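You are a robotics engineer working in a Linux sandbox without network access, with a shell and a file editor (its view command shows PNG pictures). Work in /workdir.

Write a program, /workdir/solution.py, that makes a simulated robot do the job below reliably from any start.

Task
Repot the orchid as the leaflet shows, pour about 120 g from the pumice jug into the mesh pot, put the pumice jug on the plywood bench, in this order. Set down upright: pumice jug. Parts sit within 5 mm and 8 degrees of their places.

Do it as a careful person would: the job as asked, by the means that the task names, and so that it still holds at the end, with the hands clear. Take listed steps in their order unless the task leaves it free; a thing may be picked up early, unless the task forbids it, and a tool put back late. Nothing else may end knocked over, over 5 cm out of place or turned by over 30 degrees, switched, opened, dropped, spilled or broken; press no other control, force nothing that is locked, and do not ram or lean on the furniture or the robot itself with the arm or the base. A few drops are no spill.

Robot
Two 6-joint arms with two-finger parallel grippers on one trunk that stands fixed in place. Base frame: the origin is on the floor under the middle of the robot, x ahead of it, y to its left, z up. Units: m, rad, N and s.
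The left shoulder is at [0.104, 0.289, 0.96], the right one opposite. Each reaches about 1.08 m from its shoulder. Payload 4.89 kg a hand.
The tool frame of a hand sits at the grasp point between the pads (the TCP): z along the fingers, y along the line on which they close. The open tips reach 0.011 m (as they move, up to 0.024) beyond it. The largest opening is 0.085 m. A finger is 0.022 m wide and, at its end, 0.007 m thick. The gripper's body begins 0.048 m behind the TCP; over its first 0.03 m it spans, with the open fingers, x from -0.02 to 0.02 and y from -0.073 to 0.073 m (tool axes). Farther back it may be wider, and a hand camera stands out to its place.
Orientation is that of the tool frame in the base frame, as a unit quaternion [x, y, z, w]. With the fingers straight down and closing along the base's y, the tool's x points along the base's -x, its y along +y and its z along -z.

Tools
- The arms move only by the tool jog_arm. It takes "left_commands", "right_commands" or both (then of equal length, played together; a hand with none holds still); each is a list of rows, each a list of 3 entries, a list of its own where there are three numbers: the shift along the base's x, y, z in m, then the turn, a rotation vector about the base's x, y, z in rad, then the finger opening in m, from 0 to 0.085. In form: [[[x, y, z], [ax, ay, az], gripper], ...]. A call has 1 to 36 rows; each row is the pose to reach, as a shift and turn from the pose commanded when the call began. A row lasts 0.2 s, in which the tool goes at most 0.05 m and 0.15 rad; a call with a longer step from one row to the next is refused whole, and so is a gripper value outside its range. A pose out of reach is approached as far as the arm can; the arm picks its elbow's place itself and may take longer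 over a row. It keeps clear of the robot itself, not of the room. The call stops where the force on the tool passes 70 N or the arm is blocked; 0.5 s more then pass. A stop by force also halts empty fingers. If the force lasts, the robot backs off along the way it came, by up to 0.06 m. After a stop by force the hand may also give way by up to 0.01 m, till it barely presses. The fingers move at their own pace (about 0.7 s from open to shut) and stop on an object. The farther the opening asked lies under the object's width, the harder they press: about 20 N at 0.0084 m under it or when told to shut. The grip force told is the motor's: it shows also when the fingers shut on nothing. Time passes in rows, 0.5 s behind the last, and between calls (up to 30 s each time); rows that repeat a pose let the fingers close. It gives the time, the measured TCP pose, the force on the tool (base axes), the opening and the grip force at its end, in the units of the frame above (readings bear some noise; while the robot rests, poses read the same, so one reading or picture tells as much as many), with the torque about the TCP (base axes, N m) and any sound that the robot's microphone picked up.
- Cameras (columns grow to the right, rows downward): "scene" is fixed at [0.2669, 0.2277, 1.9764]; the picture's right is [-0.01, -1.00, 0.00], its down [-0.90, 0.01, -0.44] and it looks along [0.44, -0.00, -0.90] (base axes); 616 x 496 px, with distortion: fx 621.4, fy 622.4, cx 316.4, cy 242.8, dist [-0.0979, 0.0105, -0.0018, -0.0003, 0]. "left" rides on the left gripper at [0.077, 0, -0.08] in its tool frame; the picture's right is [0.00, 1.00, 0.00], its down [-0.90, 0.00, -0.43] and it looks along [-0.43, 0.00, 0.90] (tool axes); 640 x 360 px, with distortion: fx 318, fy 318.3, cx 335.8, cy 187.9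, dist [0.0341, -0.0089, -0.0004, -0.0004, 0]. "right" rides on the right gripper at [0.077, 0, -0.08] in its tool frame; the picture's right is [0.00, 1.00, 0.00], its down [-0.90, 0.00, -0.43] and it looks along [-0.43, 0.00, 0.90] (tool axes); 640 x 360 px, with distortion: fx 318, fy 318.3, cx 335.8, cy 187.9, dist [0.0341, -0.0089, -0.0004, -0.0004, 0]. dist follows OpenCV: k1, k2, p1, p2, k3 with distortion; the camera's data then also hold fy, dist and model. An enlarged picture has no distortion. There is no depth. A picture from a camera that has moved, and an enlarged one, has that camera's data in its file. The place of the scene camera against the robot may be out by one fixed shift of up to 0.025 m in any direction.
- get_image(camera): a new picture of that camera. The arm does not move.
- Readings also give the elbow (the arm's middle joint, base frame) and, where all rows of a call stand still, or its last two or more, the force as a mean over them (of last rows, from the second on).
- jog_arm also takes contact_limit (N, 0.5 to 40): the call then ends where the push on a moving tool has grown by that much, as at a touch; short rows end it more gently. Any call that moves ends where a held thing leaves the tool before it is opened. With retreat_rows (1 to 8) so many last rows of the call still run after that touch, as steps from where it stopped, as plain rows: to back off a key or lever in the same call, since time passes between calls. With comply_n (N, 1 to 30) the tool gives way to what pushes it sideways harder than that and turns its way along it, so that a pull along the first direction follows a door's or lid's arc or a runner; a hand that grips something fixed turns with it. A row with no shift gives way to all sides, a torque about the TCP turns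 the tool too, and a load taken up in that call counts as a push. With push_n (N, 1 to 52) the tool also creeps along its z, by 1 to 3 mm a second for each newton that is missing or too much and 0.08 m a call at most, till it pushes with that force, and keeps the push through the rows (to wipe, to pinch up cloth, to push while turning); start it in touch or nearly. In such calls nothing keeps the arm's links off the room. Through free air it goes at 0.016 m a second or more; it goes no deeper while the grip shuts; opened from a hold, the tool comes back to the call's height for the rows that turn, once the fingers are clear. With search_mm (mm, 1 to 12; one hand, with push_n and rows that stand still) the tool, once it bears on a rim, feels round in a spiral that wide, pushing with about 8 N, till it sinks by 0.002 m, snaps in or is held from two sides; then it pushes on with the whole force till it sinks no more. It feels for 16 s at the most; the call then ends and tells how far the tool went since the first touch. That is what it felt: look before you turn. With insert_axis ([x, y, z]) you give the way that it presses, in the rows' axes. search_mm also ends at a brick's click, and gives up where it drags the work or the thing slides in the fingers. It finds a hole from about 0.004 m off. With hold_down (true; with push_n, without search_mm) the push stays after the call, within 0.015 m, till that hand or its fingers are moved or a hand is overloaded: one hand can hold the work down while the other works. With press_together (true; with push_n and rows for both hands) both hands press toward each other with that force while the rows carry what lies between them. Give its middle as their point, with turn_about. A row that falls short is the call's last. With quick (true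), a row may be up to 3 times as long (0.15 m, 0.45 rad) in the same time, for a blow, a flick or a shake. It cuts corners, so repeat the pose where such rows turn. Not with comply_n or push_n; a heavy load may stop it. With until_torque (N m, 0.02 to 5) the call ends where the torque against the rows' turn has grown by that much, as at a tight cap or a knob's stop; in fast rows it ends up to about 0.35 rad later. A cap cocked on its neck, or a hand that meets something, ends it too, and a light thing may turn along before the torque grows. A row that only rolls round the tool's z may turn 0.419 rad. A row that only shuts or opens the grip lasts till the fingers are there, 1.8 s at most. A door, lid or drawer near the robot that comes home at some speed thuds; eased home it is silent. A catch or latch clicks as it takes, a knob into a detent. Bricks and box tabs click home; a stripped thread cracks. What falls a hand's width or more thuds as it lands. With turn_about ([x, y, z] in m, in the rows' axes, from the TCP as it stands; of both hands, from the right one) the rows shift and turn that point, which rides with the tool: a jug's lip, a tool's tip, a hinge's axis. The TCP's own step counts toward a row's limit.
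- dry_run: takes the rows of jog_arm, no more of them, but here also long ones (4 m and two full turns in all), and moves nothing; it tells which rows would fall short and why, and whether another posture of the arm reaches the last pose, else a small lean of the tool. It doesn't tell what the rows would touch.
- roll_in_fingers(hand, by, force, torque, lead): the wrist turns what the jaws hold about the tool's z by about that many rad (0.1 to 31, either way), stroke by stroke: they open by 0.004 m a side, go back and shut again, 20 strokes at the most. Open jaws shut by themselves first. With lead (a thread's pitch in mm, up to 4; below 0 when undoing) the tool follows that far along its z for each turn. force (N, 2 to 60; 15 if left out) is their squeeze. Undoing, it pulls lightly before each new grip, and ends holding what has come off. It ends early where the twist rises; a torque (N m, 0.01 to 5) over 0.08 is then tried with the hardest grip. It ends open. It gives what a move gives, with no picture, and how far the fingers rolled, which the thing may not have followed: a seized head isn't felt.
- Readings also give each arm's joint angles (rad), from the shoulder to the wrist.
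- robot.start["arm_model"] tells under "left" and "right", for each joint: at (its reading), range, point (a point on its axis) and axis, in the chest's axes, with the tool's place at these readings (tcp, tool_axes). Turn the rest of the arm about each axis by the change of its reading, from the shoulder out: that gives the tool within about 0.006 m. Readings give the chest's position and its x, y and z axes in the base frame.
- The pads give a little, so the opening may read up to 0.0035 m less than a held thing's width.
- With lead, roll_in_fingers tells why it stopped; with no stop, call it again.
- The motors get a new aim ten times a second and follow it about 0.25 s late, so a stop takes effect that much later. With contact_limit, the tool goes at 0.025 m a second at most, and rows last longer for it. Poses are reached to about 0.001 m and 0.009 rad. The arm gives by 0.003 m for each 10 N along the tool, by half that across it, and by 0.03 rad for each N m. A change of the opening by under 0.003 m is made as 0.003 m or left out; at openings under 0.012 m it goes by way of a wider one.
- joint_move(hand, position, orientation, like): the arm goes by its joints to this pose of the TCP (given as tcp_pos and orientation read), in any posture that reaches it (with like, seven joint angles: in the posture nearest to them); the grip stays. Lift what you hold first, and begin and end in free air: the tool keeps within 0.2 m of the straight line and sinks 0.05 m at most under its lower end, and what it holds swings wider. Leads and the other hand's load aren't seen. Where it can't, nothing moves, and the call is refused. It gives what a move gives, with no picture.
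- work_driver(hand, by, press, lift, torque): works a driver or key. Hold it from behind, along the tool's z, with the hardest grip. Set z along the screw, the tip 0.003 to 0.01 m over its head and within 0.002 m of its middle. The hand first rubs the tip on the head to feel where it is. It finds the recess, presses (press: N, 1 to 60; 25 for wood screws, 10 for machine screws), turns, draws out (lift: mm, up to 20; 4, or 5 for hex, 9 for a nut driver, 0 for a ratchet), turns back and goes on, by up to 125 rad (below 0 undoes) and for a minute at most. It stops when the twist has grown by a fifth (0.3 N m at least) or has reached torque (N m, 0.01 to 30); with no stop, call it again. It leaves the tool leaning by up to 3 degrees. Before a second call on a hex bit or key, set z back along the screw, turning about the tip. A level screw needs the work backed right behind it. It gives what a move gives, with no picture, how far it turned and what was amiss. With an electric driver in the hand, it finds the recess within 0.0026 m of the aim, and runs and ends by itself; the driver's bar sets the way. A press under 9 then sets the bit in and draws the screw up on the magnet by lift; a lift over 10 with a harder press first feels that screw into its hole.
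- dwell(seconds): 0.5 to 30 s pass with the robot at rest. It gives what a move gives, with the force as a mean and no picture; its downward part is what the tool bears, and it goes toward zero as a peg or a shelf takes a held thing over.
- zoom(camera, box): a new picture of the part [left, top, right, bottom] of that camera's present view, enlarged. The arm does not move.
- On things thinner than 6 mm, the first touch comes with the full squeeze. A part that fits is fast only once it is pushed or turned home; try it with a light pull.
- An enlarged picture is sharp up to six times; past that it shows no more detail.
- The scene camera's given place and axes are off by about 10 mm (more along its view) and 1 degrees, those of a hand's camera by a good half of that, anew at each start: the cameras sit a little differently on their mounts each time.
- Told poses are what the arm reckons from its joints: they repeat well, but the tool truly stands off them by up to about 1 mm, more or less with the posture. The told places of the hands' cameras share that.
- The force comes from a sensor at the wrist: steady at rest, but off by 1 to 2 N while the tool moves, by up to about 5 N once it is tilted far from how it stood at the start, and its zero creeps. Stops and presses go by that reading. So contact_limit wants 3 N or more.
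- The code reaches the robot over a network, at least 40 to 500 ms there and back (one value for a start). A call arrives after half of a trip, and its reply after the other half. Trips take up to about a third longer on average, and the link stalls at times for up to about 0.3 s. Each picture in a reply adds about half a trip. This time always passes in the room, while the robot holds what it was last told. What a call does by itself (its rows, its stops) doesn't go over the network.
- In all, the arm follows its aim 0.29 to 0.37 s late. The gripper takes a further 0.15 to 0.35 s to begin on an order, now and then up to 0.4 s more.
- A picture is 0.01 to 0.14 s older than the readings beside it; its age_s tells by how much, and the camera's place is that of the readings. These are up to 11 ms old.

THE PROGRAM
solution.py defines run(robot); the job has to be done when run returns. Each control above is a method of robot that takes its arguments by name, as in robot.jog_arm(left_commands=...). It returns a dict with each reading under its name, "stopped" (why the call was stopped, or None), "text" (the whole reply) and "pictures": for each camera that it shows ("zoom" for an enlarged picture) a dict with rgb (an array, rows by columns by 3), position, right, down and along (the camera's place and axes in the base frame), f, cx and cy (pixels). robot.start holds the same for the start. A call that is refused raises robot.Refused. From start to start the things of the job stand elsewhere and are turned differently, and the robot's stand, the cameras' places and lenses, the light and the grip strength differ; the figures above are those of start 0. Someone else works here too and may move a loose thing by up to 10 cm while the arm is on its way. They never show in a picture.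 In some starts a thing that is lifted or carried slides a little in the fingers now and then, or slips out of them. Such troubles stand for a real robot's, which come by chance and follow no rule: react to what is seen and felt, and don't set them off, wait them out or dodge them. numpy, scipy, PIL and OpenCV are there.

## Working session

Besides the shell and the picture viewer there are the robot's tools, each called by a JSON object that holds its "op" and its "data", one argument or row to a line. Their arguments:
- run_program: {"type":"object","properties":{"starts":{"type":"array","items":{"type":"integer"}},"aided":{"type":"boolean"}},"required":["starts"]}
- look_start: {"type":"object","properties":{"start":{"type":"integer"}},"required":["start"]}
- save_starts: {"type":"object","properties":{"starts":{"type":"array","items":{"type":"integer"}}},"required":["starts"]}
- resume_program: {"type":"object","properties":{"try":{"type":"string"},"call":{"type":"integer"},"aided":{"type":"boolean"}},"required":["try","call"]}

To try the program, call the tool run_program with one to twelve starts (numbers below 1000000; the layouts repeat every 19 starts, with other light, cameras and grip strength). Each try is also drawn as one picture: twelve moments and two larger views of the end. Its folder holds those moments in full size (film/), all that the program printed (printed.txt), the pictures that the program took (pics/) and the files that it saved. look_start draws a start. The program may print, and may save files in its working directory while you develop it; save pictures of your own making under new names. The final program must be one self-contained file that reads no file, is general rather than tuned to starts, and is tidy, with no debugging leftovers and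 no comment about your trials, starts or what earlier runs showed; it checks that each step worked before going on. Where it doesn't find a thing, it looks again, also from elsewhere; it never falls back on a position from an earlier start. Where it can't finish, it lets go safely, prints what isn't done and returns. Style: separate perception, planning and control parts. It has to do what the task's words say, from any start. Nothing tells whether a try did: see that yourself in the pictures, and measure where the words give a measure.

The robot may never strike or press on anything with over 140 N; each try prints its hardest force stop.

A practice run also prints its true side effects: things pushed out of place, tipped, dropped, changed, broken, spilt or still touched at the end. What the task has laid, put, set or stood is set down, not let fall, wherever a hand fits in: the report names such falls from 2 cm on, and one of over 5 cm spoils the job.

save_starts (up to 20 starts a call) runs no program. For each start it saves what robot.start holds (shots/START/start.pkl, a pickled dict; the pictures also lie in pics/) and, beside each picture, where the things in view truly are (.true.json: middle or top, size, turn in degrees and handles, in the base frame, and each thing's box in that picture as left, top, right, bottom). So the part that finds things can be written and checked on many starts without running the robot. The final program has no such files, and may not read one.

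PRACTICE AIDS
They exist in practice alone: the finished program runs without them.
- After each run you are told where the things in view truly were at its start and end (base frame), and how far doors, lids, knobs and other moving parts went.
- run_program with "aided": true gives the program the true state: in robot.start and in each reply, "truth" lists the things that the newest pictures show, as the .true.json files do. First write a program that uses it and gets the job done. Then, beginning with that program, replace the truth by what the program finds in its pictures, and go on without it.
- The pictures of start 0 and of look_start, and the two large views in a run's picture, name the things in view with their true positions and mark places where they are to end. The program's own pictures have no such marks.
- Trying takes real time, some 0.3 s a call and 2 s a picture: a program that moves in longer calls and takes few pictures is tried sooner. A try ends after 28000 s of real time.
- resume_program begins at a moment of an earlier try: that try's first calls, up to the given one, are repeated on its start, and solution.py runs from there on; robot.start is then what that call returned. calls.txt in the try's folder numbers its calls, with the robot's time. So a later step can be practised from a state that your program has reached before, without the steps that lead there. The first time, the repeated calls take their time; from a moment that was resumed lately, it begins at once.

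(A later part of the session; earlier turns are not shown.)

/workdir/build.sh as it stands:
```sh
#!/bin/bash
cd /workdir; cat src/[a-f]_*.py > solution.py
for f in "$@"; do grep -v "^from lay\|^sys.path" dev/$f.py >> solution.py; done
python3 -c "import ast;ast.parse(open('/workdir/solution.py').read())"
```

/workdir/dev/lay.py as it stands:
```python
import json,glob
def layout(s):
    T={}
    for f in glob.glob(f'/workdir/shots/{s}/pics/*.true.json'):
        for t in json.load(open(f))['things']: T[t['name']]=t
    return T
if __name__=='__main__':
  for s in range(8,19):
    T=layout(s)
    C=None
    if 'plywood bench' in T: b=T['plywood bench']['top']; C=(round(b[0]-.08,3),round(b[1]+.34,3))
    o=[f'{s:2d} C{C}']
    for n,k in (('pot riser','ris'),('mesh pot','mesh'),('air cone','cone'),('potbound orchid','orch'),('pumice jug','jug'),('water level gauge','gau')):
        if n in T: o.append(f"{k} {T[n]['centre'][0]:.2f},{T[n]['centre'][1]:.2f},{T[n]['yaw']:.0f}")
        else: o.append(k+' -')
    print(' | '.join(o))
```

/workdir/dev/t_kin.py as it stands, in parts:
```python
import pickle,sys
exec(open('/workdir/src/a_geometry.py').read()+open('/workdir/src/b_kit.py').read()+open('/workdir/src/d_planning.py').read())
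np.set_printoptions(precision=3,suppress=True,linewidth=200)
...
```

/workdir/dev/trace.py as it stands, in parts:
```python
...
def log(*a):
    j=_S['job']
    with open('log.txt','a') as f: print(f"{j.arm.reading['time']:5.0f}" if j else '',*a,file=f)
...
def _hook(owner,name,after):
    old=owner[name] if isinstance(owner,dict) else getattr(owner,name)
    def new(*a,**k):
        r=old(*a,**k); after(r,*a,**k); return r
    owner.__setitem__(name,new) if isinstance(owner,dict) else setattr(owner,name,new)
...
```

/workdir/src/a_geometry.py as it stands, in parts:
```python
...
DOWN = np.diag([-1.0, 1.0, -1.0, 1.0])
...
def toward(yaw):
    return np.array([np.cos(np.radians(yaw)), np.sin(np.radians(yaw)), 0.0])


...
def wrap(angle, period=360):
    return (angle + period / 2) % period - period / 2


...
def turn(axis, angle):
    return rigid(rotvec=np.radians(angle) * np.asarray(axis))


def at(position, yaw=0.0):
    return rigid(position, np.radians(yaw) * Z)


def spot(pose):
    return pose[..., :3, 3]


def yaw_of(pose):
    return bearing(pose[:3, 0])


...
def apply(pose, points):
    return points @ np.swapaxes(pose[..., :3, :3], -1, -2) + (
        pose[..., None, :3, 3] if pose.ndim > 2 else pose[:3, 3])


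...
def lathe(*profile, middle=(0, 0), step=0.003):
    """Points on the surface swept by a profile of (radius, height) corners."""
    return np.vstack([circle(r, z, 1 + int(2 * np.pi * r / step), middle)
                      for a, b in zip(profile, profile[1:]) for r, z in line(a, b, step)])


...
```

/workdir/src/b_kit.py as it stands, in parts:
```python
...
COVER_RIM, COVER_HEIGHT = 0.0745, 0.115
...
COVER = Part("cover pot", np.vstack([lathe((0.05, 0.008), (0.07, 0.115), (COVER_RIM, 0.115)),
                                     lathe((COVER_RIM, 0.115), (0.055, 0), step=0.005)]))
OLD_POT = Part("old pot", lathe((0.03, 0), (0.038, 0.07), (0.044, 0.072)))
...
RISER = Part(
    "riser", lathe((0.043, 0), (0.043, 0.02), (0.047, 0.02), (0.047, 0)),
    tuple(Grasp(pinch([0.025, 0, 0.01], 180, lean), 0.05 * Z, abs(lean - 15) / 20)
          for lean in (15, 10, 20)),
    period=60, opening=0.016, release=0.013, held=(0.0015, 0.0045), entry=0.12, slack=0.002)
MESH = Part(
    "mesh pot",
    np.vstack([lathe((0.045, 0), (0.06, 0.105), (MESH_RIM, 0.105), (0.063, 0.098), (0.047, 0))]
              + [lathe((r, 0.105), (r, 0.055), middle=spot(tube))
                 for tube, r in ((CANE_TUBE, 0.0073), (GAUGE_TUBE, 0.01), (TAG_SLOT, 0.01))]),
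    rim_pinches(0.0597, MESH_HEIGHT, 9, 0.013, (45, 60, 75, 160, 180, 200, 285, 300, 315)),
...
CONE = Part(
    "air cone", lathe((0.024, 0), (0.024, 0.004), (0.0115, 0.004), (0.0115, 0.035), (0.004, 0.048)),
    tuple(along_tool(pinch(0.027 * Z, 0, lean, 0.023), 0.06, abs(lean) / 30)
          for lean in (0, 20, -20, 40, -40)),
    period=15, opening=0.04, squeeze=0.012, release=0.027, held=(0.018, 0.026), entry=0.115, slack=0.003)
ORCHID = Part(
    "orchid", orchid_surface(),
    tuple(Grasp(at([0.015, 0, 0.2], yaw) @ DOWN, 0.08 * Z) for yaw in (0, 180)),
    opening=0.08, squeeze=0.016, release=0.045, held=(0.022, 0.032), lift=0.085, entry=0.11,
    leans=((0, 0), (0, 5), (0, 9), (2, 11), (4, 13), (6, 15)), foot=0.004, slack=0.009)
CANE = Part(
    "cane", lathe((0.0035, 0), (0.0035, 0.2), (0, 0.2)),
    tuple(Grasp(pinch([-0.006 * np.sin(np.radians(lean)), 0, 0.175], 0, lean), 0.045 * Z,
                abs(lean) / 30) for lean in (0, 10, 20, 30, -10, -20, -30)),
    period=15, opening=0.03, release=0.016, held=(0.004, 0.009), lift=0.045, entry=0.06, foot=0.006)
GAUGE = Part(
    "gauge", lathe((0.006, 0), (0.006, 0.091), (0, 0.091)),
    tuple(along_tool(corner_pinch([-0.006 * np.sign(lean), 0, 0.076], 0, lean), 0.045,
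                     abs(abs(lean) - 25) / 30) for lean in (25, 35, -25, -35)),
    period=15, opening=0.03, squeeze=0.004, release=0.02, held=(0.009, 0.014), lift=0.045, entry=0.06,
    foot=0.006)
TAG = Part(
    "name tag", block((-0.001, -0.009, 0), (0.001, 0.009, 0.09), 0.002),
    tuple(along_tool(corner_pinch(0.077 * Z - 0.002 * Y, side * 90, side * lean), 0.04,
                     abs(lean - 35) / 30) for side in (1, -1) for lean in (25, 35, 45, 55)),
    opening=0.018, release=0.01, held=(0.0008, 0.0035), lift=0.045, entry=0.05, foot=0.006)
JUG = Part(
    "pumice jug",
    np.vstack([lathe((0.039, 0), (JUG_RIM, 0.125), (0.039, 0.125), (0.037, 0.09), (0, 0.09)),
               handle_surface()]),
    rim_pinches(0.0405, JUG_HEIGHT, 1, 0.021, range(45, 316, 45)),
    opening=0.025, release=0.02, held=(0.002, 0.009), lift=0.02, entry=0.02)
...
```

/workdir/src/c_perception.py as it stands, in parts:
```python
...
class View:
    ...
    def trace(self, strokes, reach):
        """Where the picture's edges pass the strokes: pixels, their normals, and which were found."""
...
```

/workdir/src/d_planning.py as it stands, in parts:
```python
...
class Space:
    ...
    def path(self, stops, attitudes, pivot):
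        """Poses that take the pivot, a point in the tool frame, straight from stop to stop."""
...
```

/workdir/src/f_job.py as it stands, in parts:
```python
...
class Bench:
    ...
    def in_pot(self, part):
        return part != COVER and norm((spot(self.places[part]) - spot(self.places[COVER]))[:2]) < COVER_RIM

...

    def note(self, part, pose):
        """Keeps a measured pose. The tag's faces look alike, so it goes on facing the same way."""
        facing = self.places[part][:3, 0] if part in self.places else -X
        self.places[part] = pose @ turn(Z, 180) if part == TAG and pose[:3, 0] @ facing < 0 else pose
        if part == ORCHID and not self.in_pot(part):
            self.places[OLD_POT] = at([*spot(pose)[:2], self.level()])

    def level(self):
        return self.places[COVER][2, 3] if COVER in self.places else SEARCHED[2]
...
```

View /workdir/runs/033_start103/film.png

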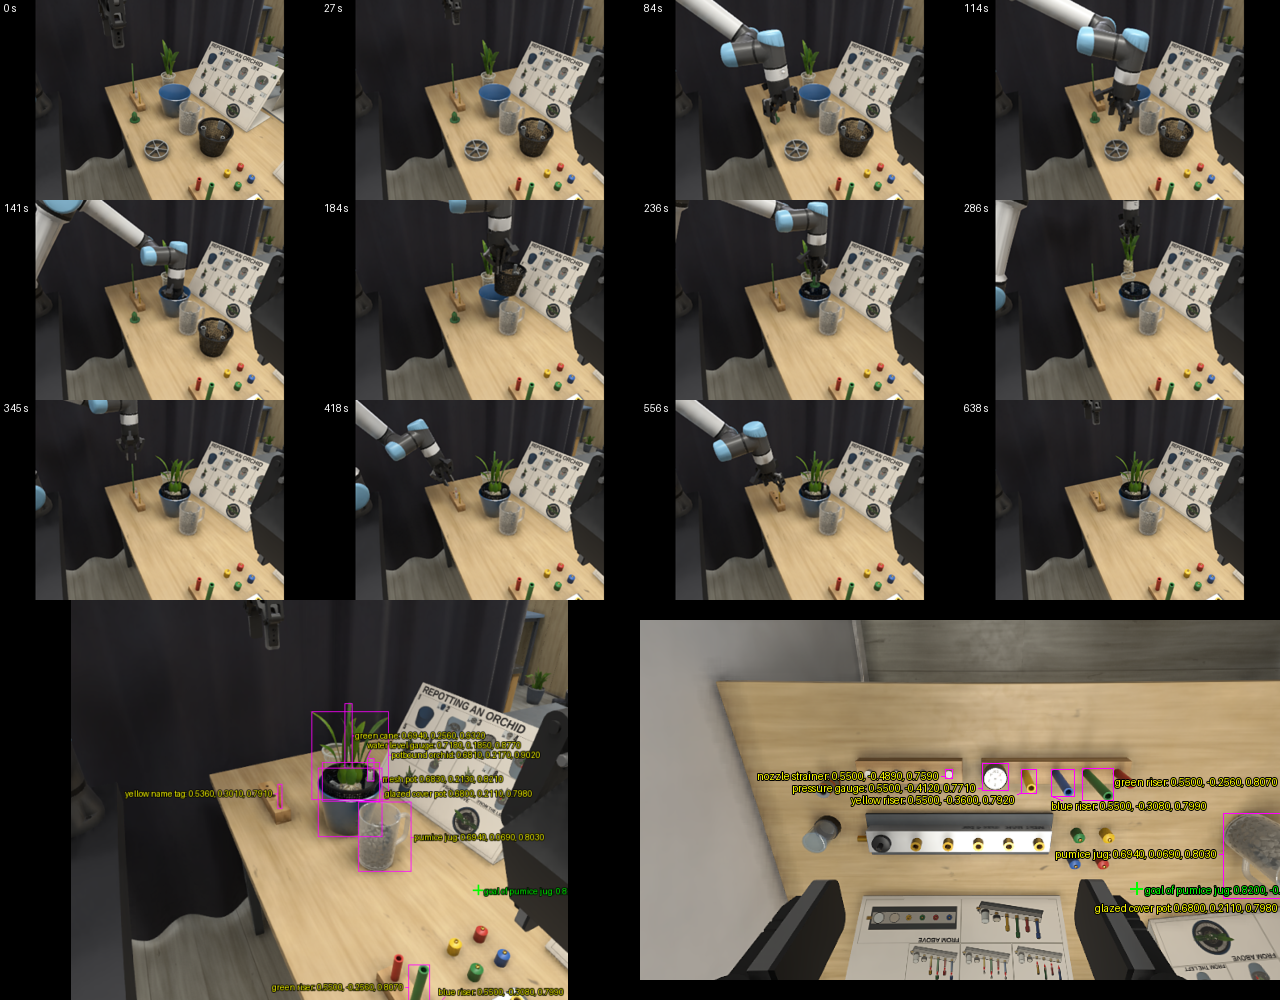

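```bash
cd /workdir && cat dev/aided.py | head -40; cat dev/logs.py; cat dev/resume.py; python3 - <<E
import json
print(open('shots/0/pics/000_scene.true.json').read()[:1500]) if __import__('os').path.exists('shots/0/pics/000_scene.true.json') else print(__import__('os').listdir('shots/0'))
E
```

```text
def log(*a):
    with open('log.txt','a') as f: print(*a,file=f)
_n=[0]
def _save(job,kind,name,views,**more):
    _n[0]+=1
    pack=[dict(png=cv2.imencode('.png',v.rgb)[1],told=v.told,focal=v.focal,centre=v.centre,lens=v.lens) for v in views]
    pickle.dump(dict(kind=kind,name=name,views=pack,places={p.name:P for p,P in job.places.items()},truth=dict(_T),tool=job.arm.pose(),width=job.arm.width(),**more),open(f'd{_n[0]:03d}_{kind}_{name.replace(" ","")}.pkl','wb'))
_T={}
def _truth(job):
    T={t['name']:t for t in job.robot.get_image(camera='left')['truth']}; _T.update(T); return T
_pic=Arm.picture
def _picture(arm):
    r=arm.robot.get_image(camera=arm.side); _T.update({t['name']:t for t in r['truth']}); return View(r['pictures'][arm.side],arm.mount)
Arm.picture=_picture
def _read_bench(job,views):
    job.places,job.bench,job.clutter=true_world(_T); _save(job,'survey','all',views)
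def _calibrate(job,pairs): _save(job,'calib','all',[v for p,v in pairs],parts=[p.name for p,v in pairs])
def _measure(job,part,views,kind):
    T=_truth(job); _save(job,kind,part.name,views)
    for p,n in TRUTH.items():
        if n in T:
            P=true_pose(p,T[n])
            if norm(spot(P)-spot(job.places[p]))>0.008: log('   (differs',p.name,(spot(P)-spot(job.places[p]))*1000,'yaw',round(wrap(yaw_of(P)-yaw_of(job.places[p]))),'tilt',T[n]['tilt'],'t',round(job.arm.reading['time']),'at',kind,part.name,')')
            if p is part:
                if p is CANE and P[2,3]<0.75:
                    hole=spot(job.places[HOLDER])+[0,0.05,0.02]; d=np.array(T[n]['centre'])-hole; d/=norm(d); P=rigid(np.array(T[n]['centre'])-0.1*d,np.cross(Z,d))
                job.places[p]=P
    t=T.get('glazed cover pot')
    if t and norm(np.array(t['centre'][:2])-spot(job.places[COVER])[:2])>0.004: log('   (differs cover',t['centre'],spot(job.places[COVER]))
def _err(part,t,E):
    P=true_pose(part,t)
    if part is CANE: return ((np.array(t['centre'])-apply(E,0.1*Z))*1000).round(1),'tilt',t['tilt']
    return ((spot(P)-spot(E))*1000).round(1),'yaw',round(wrap(yaw_of(P)-yaw_of(E),part.period)),'tilt',t['tilt']
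def _in_hand(job,part,held,tag):
    _T.pop(TRUTH[part],None); views=[job.arm.picture()]
    if 'seated' not in tag: views.append(job.arm.close_up(apply(job.arm.pose()@held,part.surface))); _save(job,tag,part.name,views,held=held)
    t=_T.get(TRUTH[part])
    if t: log('  ',part.name,tag,'w',job.arm.width(),'err',*_err(part,t,job.arm.pose()@held),'t',round(job.arm.reading['time']))
def _verify(job,part):
import sys,glob,re
for f in sorted(glob.glob(f'/workdir/runs/{sys.argv[1]}*/log.txt')):
    print('==',f.split('/')[-2])
    for l in open(f):
        m=re.search(r'err \[([^\]]*)\](?: yaw (-?\d+))? tilt (\d+)',l)
        if m:
            e=max(abs(float(x)) for x in m.group(1).split()); 
            if e<3.5 and abs(int(m.group(2) or 0))<5 and int(m.group(3))<4: continue
        print(l.rstrip()[:170])

def shot(robot,name,P,half,cam='scene'):
    c=robot.get_image(camera=cam)['pictures'][cam]
    d=np.array(P)-c['position']; z=d@c['along']; x=c['cx']+c['f']*(d@c['right'])/z; y=c['cy']+c['f']*(d@c['down'])/z
    H,W=c['rgb'].shape[:2]; hh=min(max(half*c['f']/z,H/12),H/2); hw=hh*W/H; x=np.clip(x,hw,W-hw); y=np.clip(y,hh,H-hh)
    cv2.imwrite(name+'.png',robot.zoom(camera=cam,box=[int(x-hw),int(y-hh),int(x+hw),int(y+hh)])['pictures']['zoom']['rgb'][...,::-1])
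def resumed(robot):
    if 'arm_model' not in robot.start: robot.start['arm_model']=ARM_MODEL
    job=Job(robot)
    if robot.start['left_finger_force']>5: job.arm.opening=0.0
    else: job.arm.opening=min(0.085,robot.start['left_grip_width'])
    return job
def look_pose(P, eye, up):
    al=np.array(P,float)-eye; al/=np.linalg.norm(al); dn=-np.array(up,float); dn-=al*(dn@al); dn/=np.linalg.norm(dn); rt=np.cross(dn,al)
    a=np.radians(25.6); M=np.column_stack([[0,1,0],[-np.cos(a),0,-np.sin(a)],[-np.sin(a),0,np.cos(a)]])
    T=np.eye(4); T[:3,:3]=np.column_stack([rt,dn,al])@M.T; T[:3,3]=np.array(eye)-T[:3,:3]@[0.077,0,-0.08]; return T
ARM_MODEL={'left': {'at': [0.01257, 0.13736, 0.0, 1.43169, 1.56853, 1.57045, 0.01292], 'range': [[-2.96706, 2.96706], [-1.65806, 1.95477], [0.0, 0.0], [0.03491, 2.86234], [-1.15192, 4.76475], [-2.96706, 2.96706], [-3.05433, 3.05433]], 'point': [[0.06, 0.42, 0.0], [0.0583, 0.282, 0.0], [0.0583, 0.282, 0.0], [0.1181, 0.4123, 0.421], [0.51, 0.4074, 0.4217], [0.5085, 0.2804, 0.4217], [0.6084, 0.2791, 0.3216]], 'axis': [[0.0, 0.0, -1.0], [0.0125, 0.9999, 0.0], [0.0, 0.0, 0.0], [0.0125, 0.9999, 0.0], [-0.0125, -0.9999, 0.0], [0.9999, -0.0125, -0.0005], [0.0006, 0.0004, 1.0]], 'slides': [False, False, False, False, False, False, False], 'tcp': [0.6083, 0.279, 0.1796], 'tool_axes': [[-1.0, -0.0004, 0.0006], [-0.0004, 1.0, -0.0004], [-0.0006, -0.0004, -1.0]]}, 'right': {'at': [0.16877, 0.00925, 0.0, 1.39853, 1.40813, 1.57149, 0.17017], 'range': [[-2.96706, 2.96706], [-1.65806, 1.95477], [0.0, 0.0], [0.03491, 2.86234], [-1.15192, 4.76475], [-2.96706, 2.96706], [-3.05433, 3.05433]], 'point': [[0.06, -0.42, 0.0], [0.0368, -0.284, 0.0], [0.0368, -0.284, 0.0], [0.0627, -0.4124, 0.425], [0.444, -0.3474, 0.4885], [0.4227, -0.2222, 0.4885], [0.5213, -0.2055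, 0.3886]], 'axis': [[0.0, 0.0, 1.0], [-0.168, 0.9858, 0.0], [0.0, 0.0, 0.0], [-0.168, 0.9858, 0.0], [0.168, -0.9858, 0.0], [-0.9858, -0.168, -0.0003], [0.0004, -0.0007, -1.0]], 'slides': [False, False, False, False, False, False, False], 'tcp': [0.5214, -0.2056, 0.2465], 'tool_axes': [[-1.0, 0.0014, -0.0004], [0.0014, 1.0, -0.0007], [0.0004, -0.0007, -1.0]]}}
{"time_s": 0.0, "things": [{"name": "pot riser", "centre": [0.803, 0.106, 0.75], "size": [0.094, 0.094, 0.02], "yaw": -85.0, "tilt": 0, "foot_top_z": [0.74, 0.76], "box": [340, 255, 385, 299]}, {"name": "mesh pot", "centre": [1.034, -0.022, 0.793], "size": [0.126, 0.123, 0.105], "yaw": -64.0, "tilt": 0, "foot_top_z": [0.74, 0.845], "box": [389, 136, 451, 204]}, {"name": "air cone", "centre": [0.72, 0.225, 0.764], "size": [0.048, 0.048, 0.048], "yaw": -78.0, "tilt": 0, "foot_top_z": [0.74, 0.788], "box": [295, 305, 318, 327]}, {"name": "potbound orchid", "centre": [0.818, 0.441, 0.869], "size": [0.168, 0.056, 0.25], "yaw": -89.0, "tilt": 0, "foot_top_z": [0.744, 0.994], "box": [139, 207, 233, 283]}, {"name": "green cane", "centre": [0.738, 0.448, 0.846], "size": [0.007, 0.007, 0.2], "yaw": -90.0, "tilt": 2, "foot_top_z": [0.746, 0.946], "box": [181, 265, 198, 306]}, {"name": "water level gauge", "centre": [0.735, 0.401, 0.791], "size": [0.012, 0.012, 0.091], "yaw": -90.0, "tilt": 0, "foot_top_z": [0.746, 0.837], "box": [213, 291, 224, 307]}, {"name": "yellow name tag", "centre": [0.736, 0.351, 0.791], "size": [0.018, 0.002, 0.09], "yaw": -90.0, "tilt": 1, "foot_top_z": [0.746, 0.836], "box": [237, 291, 250, 304]}, {"name": "pumice jug", "centre": [0.76, -0.043, 0.803], "size": [0.123, 0.084, 0.125], "yaw": 111.0, "tilt": 0, "foot_top_z": [0.74, 0.865], "handles": [[0.741, 0.008, 0.811]], "box": [411, 250, 475, 310]},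 {"name": "plywood bench", "top": [0.96, -0.079, 0.74], "size
```

```bash
cd /workdir && cat dev/world0.py; cat runs/033_start103/calls.txt | head -30
```

```text
import sys,json,glob,pickle,time
sys.path.insert(0,'/workdir/dev')
from lay import layout
np.set_printoptions(precision=3,suppress=True,linewidth=200)
TRUTH={RISER:'pot riser',MESH:'mesh pot',CONE:'air cone',ORCHID:'potbound orchid',CANE:'green cane',GAUGE:'water level gauge',TAG:'yellow name tag',JUG:'pumice jug'}
def true_pose(part,t):
    c=np.array(t['centre']); c[2]=t['foot_top_z'][0]; y=t['yaw']
    if part is JUG: c=c-0.019*toward(y)
    if part is ORCHID: c=c+0.0043*toward(y)-0.004*Z
    if part is MESH: y+=90
    if part is TAG: y-=90
    return at(c,y)
def true_world(T):
    W={p:true_pose(p,T[n]) for p,n in TRUTH.items() if n in T}
    g=spot(W[GAUGE]); C=np.array([round(g[0]+0.145,2),round(g[1]-0.14-0.001,2)+0.001,0.74])
    W[COVER]=at(C); W[HOLDER]=at(C+[-0.145,0.14,0])
    if ORCHID in W: W[OLD_POT]=at(np.r_[spot(W[ORCHID])[:2],0.74])
    return W,np.array([C[0]-0.265,C[1]+0.374,0.74]),block(C+[-0.2,-0.7,0],C+[0.1,-0.385,0.125],0.01)
1 3.2 s jog_arm
2 9.8 s jog_arm
3 10.0 s get_image
4 14.3 s jog_arm
5 14.5 s get_image
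6 18.8 s jog_arm
7 19.0 s get_image
8 26.9 s jog_arm
9 27.1 s get_image
10 33.0 s jog_arm
11 33.2 s get_image
12 37.3 s jog_arm
13 37.5 s get_image
14 72.2 s jog_arm
15 72.4 s zoom
16 78.1 s jog_arm
17 78.3 s zoom
18 83.9 s jog_arm
19 84.1 s zoom
20 88.5 s jog_arm
21 88.7 s zoom
22 96.0 s jog_arm
23 96.2 s zoom
24 101.9 s jog_arm
25 102.0 s zoom
26 114.0 s jog_arm
27 114.2 s zoom
28 120.3 s jog_arm
29 120.5 s zoom
30 124.3 s jog_arm
```

```bash
cd /workdir && python3 - <<'E'
import re
p='src/f_job.py'; s=open(p).read()
old=s[s.index('    def note(self, part, pose):'):s.index('        if part == ORCHID and not self.in_pot(part):')]
new='''    def note(self, part, pose):
        """Keeps a measured pose. The cover pot is round, and the tag's two faces look alike."""
        if part == COVER:
            pose = at(spot(pose))
        if part == TAG and pose[:3, 0] @ self.places.get(TAG, DOWN)[:3, 0] < 0:
            pose = pose @ turn(Z, 180)
        self.places[part] = pose
'''
s=s.replace(old,new); open(p,'w').write(s)
p='src/b_kit.py'; s=open(p).read()
s=s.replace("lathe((COVER_RIM, 0.115), (0.055, 0), step=0.005)]))","lathe((COVER_RIM, 0.115), (0.055, 0), step=0.005)]), period=15)")
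open(p,'w').write(s)
p='dev/trace.py'; s=open(p).read()
s+='''
_T={}
_NAMES={RISER:'pot riser',MESH:'mesh pot',CONE:'air cone',ORCHID:'potbound orchid',CANE:'green cane',GAUGE:'water level gauge',TAG:'yellow name tag',JUG:'pumice jug',COVER:'glazed cover pot'}
def _true(part):
    t=_T.get(_NAMES[part])
    if t is None: return None
    c=np.array(t['centre']); c[2]=t['foot_top_z'][0]; y=t['yaw']
    if part==JUG: c=c-0.019*toward(y)
    if part==ORCHID: c=c+0.0043*toward(y)-0.004*Z
    if part in (MESH,COVER): y+=90
    if part==TAG: y-=90
    return at(c,y)
class _Spy:
    def __init__(s,r): s._r=r
    def __getattr__(s,n):
        f=getattr(s._r,n)
        if n not in ('zoom','get_image'): return f
        def g(**k):
            r=f(**k); _T.update({t['name']:t for t in r.get('truth') or []}); return r
        return g
def _tl(r,b,p,**k):
    P=_true(p)
    if P is not None:
        M=b.places[p]; m=apply(M,0.1*Z)-0.1*Z if p==CANE else spot(M)
        log('    TRUE',p.name,'meas-true',(m-spot(P))*1000,round(wrap(yaw_of(M)-yaw_of(P),p.period),1),'tilt',_T[_NAMES[p]]['tilt'])
_hook(Bench,'measure',_tl)
_run=run
def run(robot):
    _T.update({t['name']:t for t in robot.start.get('truth') or []})
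    _run(_Spy(robot))
'''
open(p,'w').write(s)
E
./build.sh trace && python3 -c "import solution"
```

```text
(no output)
```

{"op": "run_program", "data": {
  "starts": [103,105],
  "aided": true
}}

```text
start 103: the program ran to its end; ended at 887 s after 253 calls; force stops 0; side effects: none; picture: runs/034_start103/film.png
truly, at the start (base frame, m): pot riser middle [0.501, 0.01, 0.75], turned -35.0 degrees; mesh pot middle [0.708, -0.065, 0.793], turned 175.0 degrees; air cone middle [0.483, 0.226, 0.764], turned -15.0 degrees; potbound orchid middle [0.763, 0.454, 0.869], turned -80.0 degrees; green cane middle [0.538, 0.399, 0.846], turned -90.0 degrees; water level gauge middle [0.535, 0.351, 0.791], turned -90.0 degrees; yellow name tag middle [0.536, 0.301, 0.791], turned -90.0 degrees; pumice jug middle [0.694, 0.069, 0.803], turned -1.0 degrees; plywood bench top [0.76, -0.129, 0.74], turned -90.0 degrees
truly, at the end (base frame, m): pot riser middle [0.68, 0.213, 0.758], turned -30.0 degrees; mesh pot middle [0.681, 0.212, 0.821], turned -89.0 degrees; air cone middle [0.682, 0.213, 0.796], turned -22.0 degrees; potbound orchid middle [0.682, 0.216, 0.902], turned -90.0 degrees; green cane middle [0.728, 0.212, 0.932], turned -77.0 degrees; water level gauge middle [0.66, 0.172, 0.877], turned -89.0 degrees; yellow name tag middle [0.657, 0.254, 0.887], turned -151.0 degrees; pumice jug middle [0.545, 0.046, 0.803], turned 165.0 degrees; plywood bench top [0.76, -0.129, 0.74], turned -90.0 degrees; yellow riser middle [0.55, -0.36, 0.792], turned -90.0 degrees; pressure gauge middle [0.55, -0.412, 0.771], turned -90.0 degrees; blue riser middle [0.55, -0.308, 0.799], turned -90.0 degrees; green riser middle [0.55, -0.256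, 0.807], turned -90.0 degrees; glazed cover pot middle [0.68, 0.211, 0.798], turned -90.0 degrees
While placing the cane: the cane does not sit in its place.
While pouring the pumice: the arm did not get through (it fell short).
While pouring the pumice: the arm did not get through (it fell short).
While pouring the pumice: the arm did not get through (it fell short).
While pouring the pumice: the arm did not get through (it fell short).
Not done: pouring the pumice, setting the jug down

start 105: the program ran to its end; ended at 858 s after 255 calls; force stops 0; side effects: none; picture: runs/034_start105/film.png
truly, at the start (base frame, m): pot riser middle [0.616, 0.078, 0.75], turned -89.0 degrees; mesh pot middle [0.823, 0.034, 0.793], turned 90.0 degrees; air cone middle [0.548, 0.402, 0.764], turned -74.0 degrees; potbound orchid middle [0.716, 0.42, 0.869], turned -73.0 degrees; green cane middle [0.638, 0.398, 0.846], turned -90.0 degrees; water level gauge middle [0.635, 0.351, 0.791], turned -90.0 degrees; yellow name tag middle [0.636, 0.301, 0.791], turned -90.0 degrees; pumice jug middle [0.627, -0.059, 0.803], turned 73.0 degrees; plywood bench top [0.86, -0.129, 0.74], turned -90.0 degrees
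truly, at the end (base frame, m): pot riser middle [0.78, 0.21, 0.758], turned -90.0 degrees; mesh pot middle [0.78, 0.21, 0.821], turned -91.0 degrees; potbound orchid middle [0.781, 0.215, 0.902], turned -92.0 degrees; green cane middle [0.828, 0.209, 0.932], turned -90.0 degrees; water level gauge middle [0.758, 0.17, 0.877], turned -92.0 degrees; yellow name tag middle [0.759, 0.252, 0.887], turned -154.0 degrees; pumice jug middle [0.624, -0.046, 0.803], turned 162.0 degrees; plywood bench top [0.86, -0.129, 0.74], turned -90.0 degrees
While placing the mesh pot: the fingers met something on their way to the mesh pot.
Done; about 126 g were poured.
```

```bash
cd /workdir/runs && cat 034_start103/log.txt; echo; cat 034_start105/log.txt
```

```text
   37 search cover pot [681.4 211.1 738.6] yaw 0.0 tilt 0.0 su 0.56
   37 search riser [499.5 10.6 727.5] yaw 25.0 tilt 0.0 su 0.43
   37 search mesh pot [708.5 -67.7 728.4] yaw -94.3 tilt 0.0 su 0.51
   37 search orchid [762.4 453.3 737.0] yaw -79.5 tilt 0.7 su 0.58
   37 search pumice jug [676.7 69.3 734.3] yaw -0.3 tilt 0.0 su 0.47
   37 search air cone [483.1 228.2 733.3] yaw 0.0 tilt 0.0 su 0.66
   37 search cane [535.3 404.0 740.9] yaw 14.0 tilt 1.9 su 0.68
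   37 search name tag [536.0 303.8 739.7] yaw -179.3 tilt 0.7 su 0.90
  102 mount [ 3.6 -0.6 -6.6] [-0.1 -2.1  0.3] edges [420. 592. 740.] cover [680.5 212.9 740.0] yaw 0.0 tilt 0.0
  114 look riser [502.0 12.1 738.1] yaw 24.8 tilt 0.0 su 0.85
  114     TRUE riser meas-true [ 1.   2.1 -1.9] -0.2 tilt 0
  133   carried riser w 0.0029 servo [-0.5  0.4  0.1]
  133   held riser [ 0.3  1.5 -0. ] ang 3.0 su 0.91
  142   lower riser [0. 0.] free False h 3.7 [-0.2  0.2  3.7]
  152 look riser [680.7 214.8 747.5] yaw 29.9 tilt 0.0 su 0.85 SEAT [ 1.9 -0.2 -0.5] -0.1 True
  152     TRUE riser meas-true [ 0.7  1.8 -0.5] -0.1 tilt 0
  157 look mesh pot [708.7 -64.0 739.1] yaw -94.7 tilt 0.0 su 0.80
  157     TRUE mesh pot meas-true [ 0.7  1.  -0.9] 0.3 tilt 0
  182   carried mesh pot w 0.0045 servo [-0.9  0.6  0.1]
  182   held mesh pot [1.3 3.7 0.1] ang 2.3 su 0.88
  191   lower mesh pot [0. 0.] free False h -0.9 [ 0.2 -0.3 -0.9]
  202 look mesh pot [681.2 212.8 767.2] yaw 1.0 tilt 0.0 su 0.84 SEAT [ 0.7 -0.2 -0.8] 1.0 True
  202     TRUE mesh pot meas-true [ 0.2  1.8 -0.8] -0.0 tilt 0
  206 look air cone [483.9 227.5 739.7] yaw 5.3 tilt 0.0 su 0.98
  206     TRUE air cone meas-true [ 0.9  1.5 -0.3] 5.3 tilt 0
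  231   carried air cone w 0.0227 servo [-0.1 -0.  -0.1]
  231   held air cone [-0.9  1.4 -2.4] ang 0.7 su 0.84
  239   lower air cone [0. 0.] free False h 0.9 [-0.1  0.1  0.9]
  255 look air cone [682.0 213.9 771.8] yaw 7.7 tilt 0.0 su 0.98 0.71 SEAT [-0.4  0.8  0. ] -5.9 True
  255     TRUE air cone meas-true [ 1.   1.9 -0.2] -0.3 tilt 0
  269 look orchid [764.0 451.4 741.4] yaw -79.8 tilt 0.3 su 0.69
  269     TRUE orchid meas-true [0.2 1.7 1.4] 0.2 tilt 0
  289   carried orchid w 0.0269 servo [ 0.1 -1.  -0.4]
  289   held orchid [ 0.6 -1.8 -0.8] ang 0.6 su 0.73
  297   lower orchid [0. 0.] free False h 2.5 [ 0.1 -0.1  2.5]
  320 look orchid [682.8 213.0 772.9] yaw -89.3 tilt 0.3 su 0.85 0.63 SEAT [-0.1  1.   0.9] -0.1 True
  320     TRUE orchid meas-true [ 1.8  2.3 -0.1] 0.7 tilt 0
  334 look cane [535.7 402.8 745.9] yaw 14.0 tilt 1.9 su 0.98
  334     TRUE cane meas-true [-0.   1.3 -0.2] -1.0 tilt 2
  355   carried cane w 0.0067 servo [-1.4 -0.7  0.1]
  362   lower cane [0. 0.] free False h -0.5 [-0.1 -0.3 -0.5]
  387 look cane [727.5 211.0 837.4] yaw 15.9 tilt 2.7 su 0.71 0.81 0.87 0.58 SEAT [-1.1 -2.   5.6] -0.3 False
  387     TRUE cane meas-true [-0.1 -5.1  5.3] -1.1 tilt 2
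  397 NOT THERE cane [727.0 214.6 837.6] yaw 15.9 tilt 2.7 0.33
  419 look cane [727.2 209.6 837.5] yaw 14.0 tilt 2.2 su 0.86 0.50 SEAT [-1.5 -3.3  5.7] -2.1 False
  419     TRUE cane meas-true [-0.3 -5.3  5.4] -3.0 tilt 2
  439   carried cane w 0.0067 servo [0.3 0.2 1.4]
  441   lower cane [0. 0.] free False h 5.5 [-0.  -0.4  5.5]
  467 look cane [728.0 210.5 826.8] yaw 16.1 tilt 2.3 su 0.68 0.85 0.90 0.58 SEAT [-1.1 -1.9 -4.8] 0.7 False
  467     TRUE cane meas-true [-0.5 -3.6 -5.3] -4.9 tilt 2
  477 NOT THERE cane [728.2 210.5 826.8] yaw 16.1 tilt 2.3 0.31
  499 look cane [728.2 212.4 827.0] yaw 14.0 tilt 2.6 su 0.87 0.58 SEAT [-0.9 -0.3 -4.7] -1.4 False
  499     TRUE cane meas-true [-0.4 -2.6 -5.1] -7.0 tilt 2
  519   carried cane w 0.0067 servo [-0.4  0.4  0.3]
  524   lower cane [0. 0.] free False h -5.1 [-0.  -0.1 -5.1]
  550 look cane [728.1 210.6 837.7] yaw 15.4 tilt 3.2 su 0.71 0.82 0.87 0.56 SEAT [-1.2 -2.1  5.6] 0.3 False
  550     TRUE cane meas-true [-1.  -5.2  5.5] 3.4 tilt 2
  559 NOT THERE cane [727.3 213.2 837.8] yaw 15.4 tilt 3.2 0.21
  581 look cane [728.4 212.8 836.4] yaw 14.0 tilt 2.9 su 0.85 0.63 SEAT [-1.  -0.3  4.4] -1.5 False
  581     TRUE cane meas-true [-0.4 -2.   4.2] 2.0 tilt 2
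  601   carried cane w 0.0067 servo [ 0.2 -0.4  0.6]
  603   lower cane [0. 0.] free False h 4.6 [ 0.1 -0.1  4.6]
  607 MISHAP the cane does not sit in its place | w 0.016 [729.0 213.3 1079.9] yaw -179.7 tilt 180.0 None
  628 look cane [728.7 210.2 831.8] yaw 15.5 tilt 0.5 su 0.77 0.79 0.81 0.63 SEAT [-0.7 -3.1 -0.2] -0.3 True
  628     TRUE cane meas-true [ 0.3 -1.1 -0.2] 2.5 tilt 1
  646 look gauge [535.8 352.7 746.0] yaw 0.0 tilt 0.3 su 0.92
  646     TRUE gauge meas-true [0.8 1.7 0. ] 0.0 tilt 0
  666   carried gauge w 0.0122 servo [ 0.3  0.4 -0.5]
  673   lower gauge [0. 0.] free False h -0.6 [-0.1  0.  -0.6]
  688 look gauge [661.4 173.5 832.4] yaw -0.0 tilt 0.1 su 0.85 0.71 SEAT [-0.4  0.   0.3] -0.6 True
  688     TRUE gauge meas-true [0.4 1.5 0.4] -1.0 tilt 0
  700 look name tag [535.2 303.0 745.2] yaw 178.6 tilt 1.1 su 0.99
  700     TRUE name tag meas-true [-0.8  2.  -0.8] -1.4 tilt 1
  723   carried name tag w 0.0019 servo [-0.   0.3  0.1]
  729   lower name tag [0. 0.] free False h -1.0 [-0.1 -0.5 -1. ]
  751 look name tag [658.3 257.0 842.2] yaw 118.8 tilt 0.5 su 1.00 0.72 SEAT [1.6 0.7 0.4] 0.1 True
  751     TRUE name tag meas-true [1.3 3.  0.2] -0.2 tilt 0
  757 look pumice jug [676.2 70.5 739.6] yaw -0.8 tilt 0.0 su 0.84
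  757     TRUE pumice jug meas-true [ 1.2  1.2 -0.4] 0.2 tilt 0
  805   carried pumice jug w 0.0058 servo [ 0.3  1.  -0.3]
  810   lower pumice jug [0. 0.] free False h 0.5 [0.5 0.8 0.5]
  823 look pumice jug [563.1 42.3 739.7] yaw 164.7 tilt 0.0 su 0.85
  823     TRUE pumice jug meas-true [-0.2  1.2 -0.3] -0.3 tilt 0
  831 MISHAP the arm did not get through (it fell short) | w 0.0403 [454.8 70.6 835.1] yaw 166.8 tilt 113.7 None
  840 look pumice jug [563.3 41.9 739.7] yaw 164.7 tilt 0.0 su 0.82
  840     TRUE pumice jug meas-true [-0.1  0.8 -0.3] -0.3 tilt 0
  848 MISHAP the arm did not get through (it fell short) | w 0.04 [455.6 71.4 834.8] yaw 167.1 tilt 113.9 None
  856 look pumice jug [563.2 42.1 739.7] yaw 164.7 tilt 0.0 su 0.84
  856     TRUE pumice jug meas-true [-0.2  1.  -0.3] -0.3 tilt 0
  864 MISHAP the arm did not get through (it fell short) | w 0.04 [455.3 70.5 835.0] yaw 166.7 tilt 113.9 None
  872 look pumice jug [563.2 42.0 739.6] yaw 164.7 tilt 0.0 su 0.82
  872     TRUE pumice jug meas-true [-0.2  0.9 -0.4] -0.3 tilt 0
  880 MISHAP the arm did not get through (it fell short) | w 0.0403 [455.5 70.6 834.6] yaw 167.0 tilt 113.9 None

   36 search cover pot [778.1 211.2 738.7] yaw 0.0 tilt 0.0 su 0.24
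   36 search riser [615.0 76.5 726.5] yaw 31.7 tilt 0.0 su 0.45
   36 search mesh pot [825.5 31.6 727.8] yaw -179.7 tilt 0.0 su 0.44
   36 search orchid [715.4 420.2 736.2] yaw -72.7 tilt 0.9 su 0.54
   36 search pumice jug [620.8 -79.1 733.5] yaw 71.9 tilt 0.0 su 0.42
   36 search air cone [547.0 404.5 732.8] yaw 10.0 tilt 0.0 su 0.60
   36 search cane [633.8 402.5 738.9] yaw 14.0 tilt 2.2 su 0.60
   36 search name tag [634.8 303.4 738.7] yaw -178.1 tilt 1.5 su 0.77
  102 mount [1.7 4.5 4.3] [-2.2 -0.4  1.8] edges [516.  580.  740.5] cover [780.2 210.9 740.5] yaw 0.0 tilt 0.0
  114 look riser [616.6 77.7 738.5] yaw 31.4 tilt 0.0 su 0.85
  114     TRUE riser meas-true [ 0.6 -0.3 -1.5] 0.4 tilt 0
  131   carried riser w 0.0027 servo [-0.1  0.1  0.5]
  131   held riser [-0.4  0.9  1.8] ang 0.4 su 0.82
  141   lower riser [0. 0.] free False h 0.4 [ 0.1 -0.6  0.4]
  152 look riser [780.5 210.0 748.1] yaw 29.6 tilt 0.0 su 0.85 SEAT [-0.9 -0.3 -0.3] -0.4 True
  152     TRUE riser meas-true [ 0.5 -0.   0.1] -0.4 tilt 0
  156 look mesh pot [824.3 34.2 739.5] yaw 179.8 tilt 0.0 su 0.84
  156     TRUE mesh pot meas-true [ 1.3  0.2 -0.5] -0.2 tilt 0
  166 MISHAP the fingers met something on their way to the mesh pot | w 0.0242 [789.5 -25.2 899.4] yaw 149.5 tilt 170.9 None
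  172 MISSED mesh pot [824.3 34.2 739.5] yaw 179.8 tilt 0.0 su 0.15 0.21 0.18
  172     TRUE mesh pot meas-true [84.3 22.2 -0.5] -1.2 tilt 0
  178 MISSED mesh pot [824.3 34.2 739.5] yaw 179.8 tilt 0.0 su 0.25 0.31 0.14
  178     TRUE mesh pot meas-true [84.3 22.2 -0.5] -1.2 tilt 0
  210 search mesh pot [741.0 10.6 740.5] yaw -178.1 tilt 0.0 su 0.42
  225 look mesh pot [741.3 11.7 739.6] yaw -178.8 tilt 0.0 su 0.86
  225     TRUE mesh pot meas-true [ 1.3 -0.3 -0.4] 0.2 tilt 0
  254   carried mesh pot w 0.0043 servo [-0.2 -0.2 -0.5]
  254   held mesh pot [ 0.6 -0.9  1.5] ang 1.4 su 0.92
  263   lower mesh pot [0. 0.] free False h 0.3 [-0.2 -0.3  0.3]
  275 look mesh pot [780.8 210.4 768.0] yaw -0.7 tilt 0.0 su 0.76 SEAT [ 0.6 -0.5 -0.5] -0.7 True
  275     TRUE mesh pot meas-true [ 0.8 -0.6  0. ] 0.3 tilt 0
  280 look air cone [549.4 402.3 740.8] yaw 7.8 tilt 0.0 su 0.98
  280     TRUE air cone meas-true [1.4 0.3 0.8] 6.8 tilt 0
  305   carried air cone w 0.0226 servo [ 0.  -0.   0.2]
  305   held air cone [-0.6  1.3 -2.9] ang 0.5 su 0.89
  314   lower air cone [0. 0.] free False h -1.6 [ 0.1  0.2 -1.6]
  329 look air cone [782.5 209.7 772.9] yaw 10.0 tilt 0.0 su 1.00 0.96 SEAT [1.5 0.7 0.1] -1.8 True
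  329     TRUE air cone meas-true [ 1.5 -0.3  0.9] 4.0 tilt 0
  342 look orchid [718.5 416.7 740.6] yaw -72.8 tilt 0.4 su 0.64 0.69 0.69
  342     TRUE orchid meas-true [ 1.2 -0.2  0.6] 0.2 tilt 0
  363   carried orchid w 0.0269 servo [ 0.6 -0.1 -0.1]
  363   held orchid [-1.1 -0.8  0.3] ang 1.1 su 0.58
  371   lower orchid [0. 0.] free False h 1.0 [-0.1  0.5  1. ]
  393 look orchid [781.4 210.9 773.5] yaw -90.9 tilt 0.2 su 0.77 0.54 SEAT [-0.9  0.   0.9] 0.2 True
  393     TRUE orchid meas-true [0.5 0.2 0.5] 0.1 tilt 0
  407 look cane [635.9 400.7 745.9] yaw 14.0 tilt 1.9 su 0.96
  407     TRUE cane meas-true [ 0.3  0.4 -0.1] -1.0 tilt 2
  427   carried cane w 0.0066 servo [ 0.  -0.9 -0.1]
  434   lower cane [0. 0.] free False h -0.5 [ 0.  -0.6 -0.5]
  463 look cane [827.3 205.5 832.4] yaw 12.0 tilt 0.6 su 0.90 0.65 SEAT [-0.5 -2.9 -0.1] -1.5 True
  463     TRUE cane meas-true [ 0.2 -2.   0.4] -3.0 tilt 1
  482 look gauge [636.0 350.8 746.5] yaw 0.0 tilt 0.1 su 0.95
  482     TRUE gauge meas-true [ 1.  -0.2  0.5] 0.0 tilt 0
  500   carried gauge w 0.0121 servo [-0.1 -0.3 -0.7]
  507   lower gauge [0. 0.] free False h 0.2 [0.  0.4 0.2]
  522 look gauge [758.2 170.3 833.0] yaw 0.0 tilt 0.1 su 0.79 0.69 SEAT [-1.  -0.5  0.5] 1.4 True
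  522     TRUE gauge meas-true [ 0.2 -0.7  1. ] 2.0 tilt 0
  534 look name tag [635.9 301.0 745.4] yaw 178.8 tilt 1.1 su 1.00
  534     TRUE name tag meas-true [-0.1  0.  -0.6] -1.2 tilt 1
  556   carried name tag w 0.002 servo [-0.3 -0.3  0. ]
  562   lower name tag [0. 0.] free False h -1.3 [-0.7 -0.3 -1.3]
  585 look name tag [762.4 251.4 842.4] yaw 119.5 tilt 1.0 su 0.89 0.72 SEAT [-2.2 -1.4  0.1] 2.8 True
  585     TRUE name tag meas-true [ 3.4 -1.6  0.4] 2.5 tilt 0
  591 look pumice jug [622.2 -76.8 740.3] yaw 72.2 tilt 0.0 su 0.81
  591     TRUE pumice jug meas-true [0.7 0.4 0.3] -0.8 tilt 0
  620   carried pumice jug w 0.0047 servo [ 0.6 -0.2  0.1]
  624   lower pumice jug [0. 0.] free False h 1.4 [0.3 0.4 1.4]
  635 look pumice jug [630.3 -48.7 740.5] yaw 161.2 tilt 0.0 su 0.81
  635     TRUE pumice jug meas-true [0.4 0.5 0.5] 0.2 tilt 0
  656   carried pumice jug w 0.0105 servo [ 0.1 -0.1 -0.2]
  656   held pumice jug [-0.6 -0.9  0.7] ang 1.8 su 0.68
  661   rim [-10.3  15.9  11.9] 0.93
  661   rim [-10.4  15.5  13.2] 1.0
  661   rim [-10.7  15.3  13.3] 0.95
  661 level 73.7
  668   carried pumice jug w 0.0105 servo [ 0.1 -0.  -0.6]
  727   carried pumice jug w 0.0109 servo [-0.5  0.2 -0.4]
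  727   held pumice jug [-1.5  2.1  8. ] ang 1.8 su 0.49
  742   rim [-8.6 10.8 11.2] 0.96
  742   rim [-8.6 10.6 12.6] 0.93
  742   rim [-8.7 10.6 14.5] 0.97
  742 level 68.3
  742 POURED 16.9 tilt 99.5 full 0.07374904214559388
  749   carried pumice jug w 0.0109 servo [-0.3 -0.1 -0.3]
  815   carried pumice jug w 0.0109 servo [0.1 0.1 0.4]
  815   held pumice jug [3.3 0.  4.1] ang 1.3 su 0.45
  829   rim [-6.8 14.2 13. ] 0.98
  829   rim [-7.1 14.6 13.8] 0.97
  829   rim [-6.8 14.6 14.5] 0.96
  829 level 33.2
  829 POURED 125.8 tilt 104.5 full 0.07374904214559388
  834   carried pumice jug w 0.0109 servo [-0.1  0.1 -0.1]
  834   held pumice jug [ 3.  -2.4  3.3] ang 1.9 su 0.49
  840   lower pumice jug [0. 0.] free False h -0.2 [-0.3  0.1 -0.2]
  852 look pumice jug [642.3 -52.2 740.3] yaw 161.7 tilt 0.0 su 0.80
  852     TRUE pumice jug meas-true [ 0.2 -0.3  0.3] -0.3 tilt 0
```

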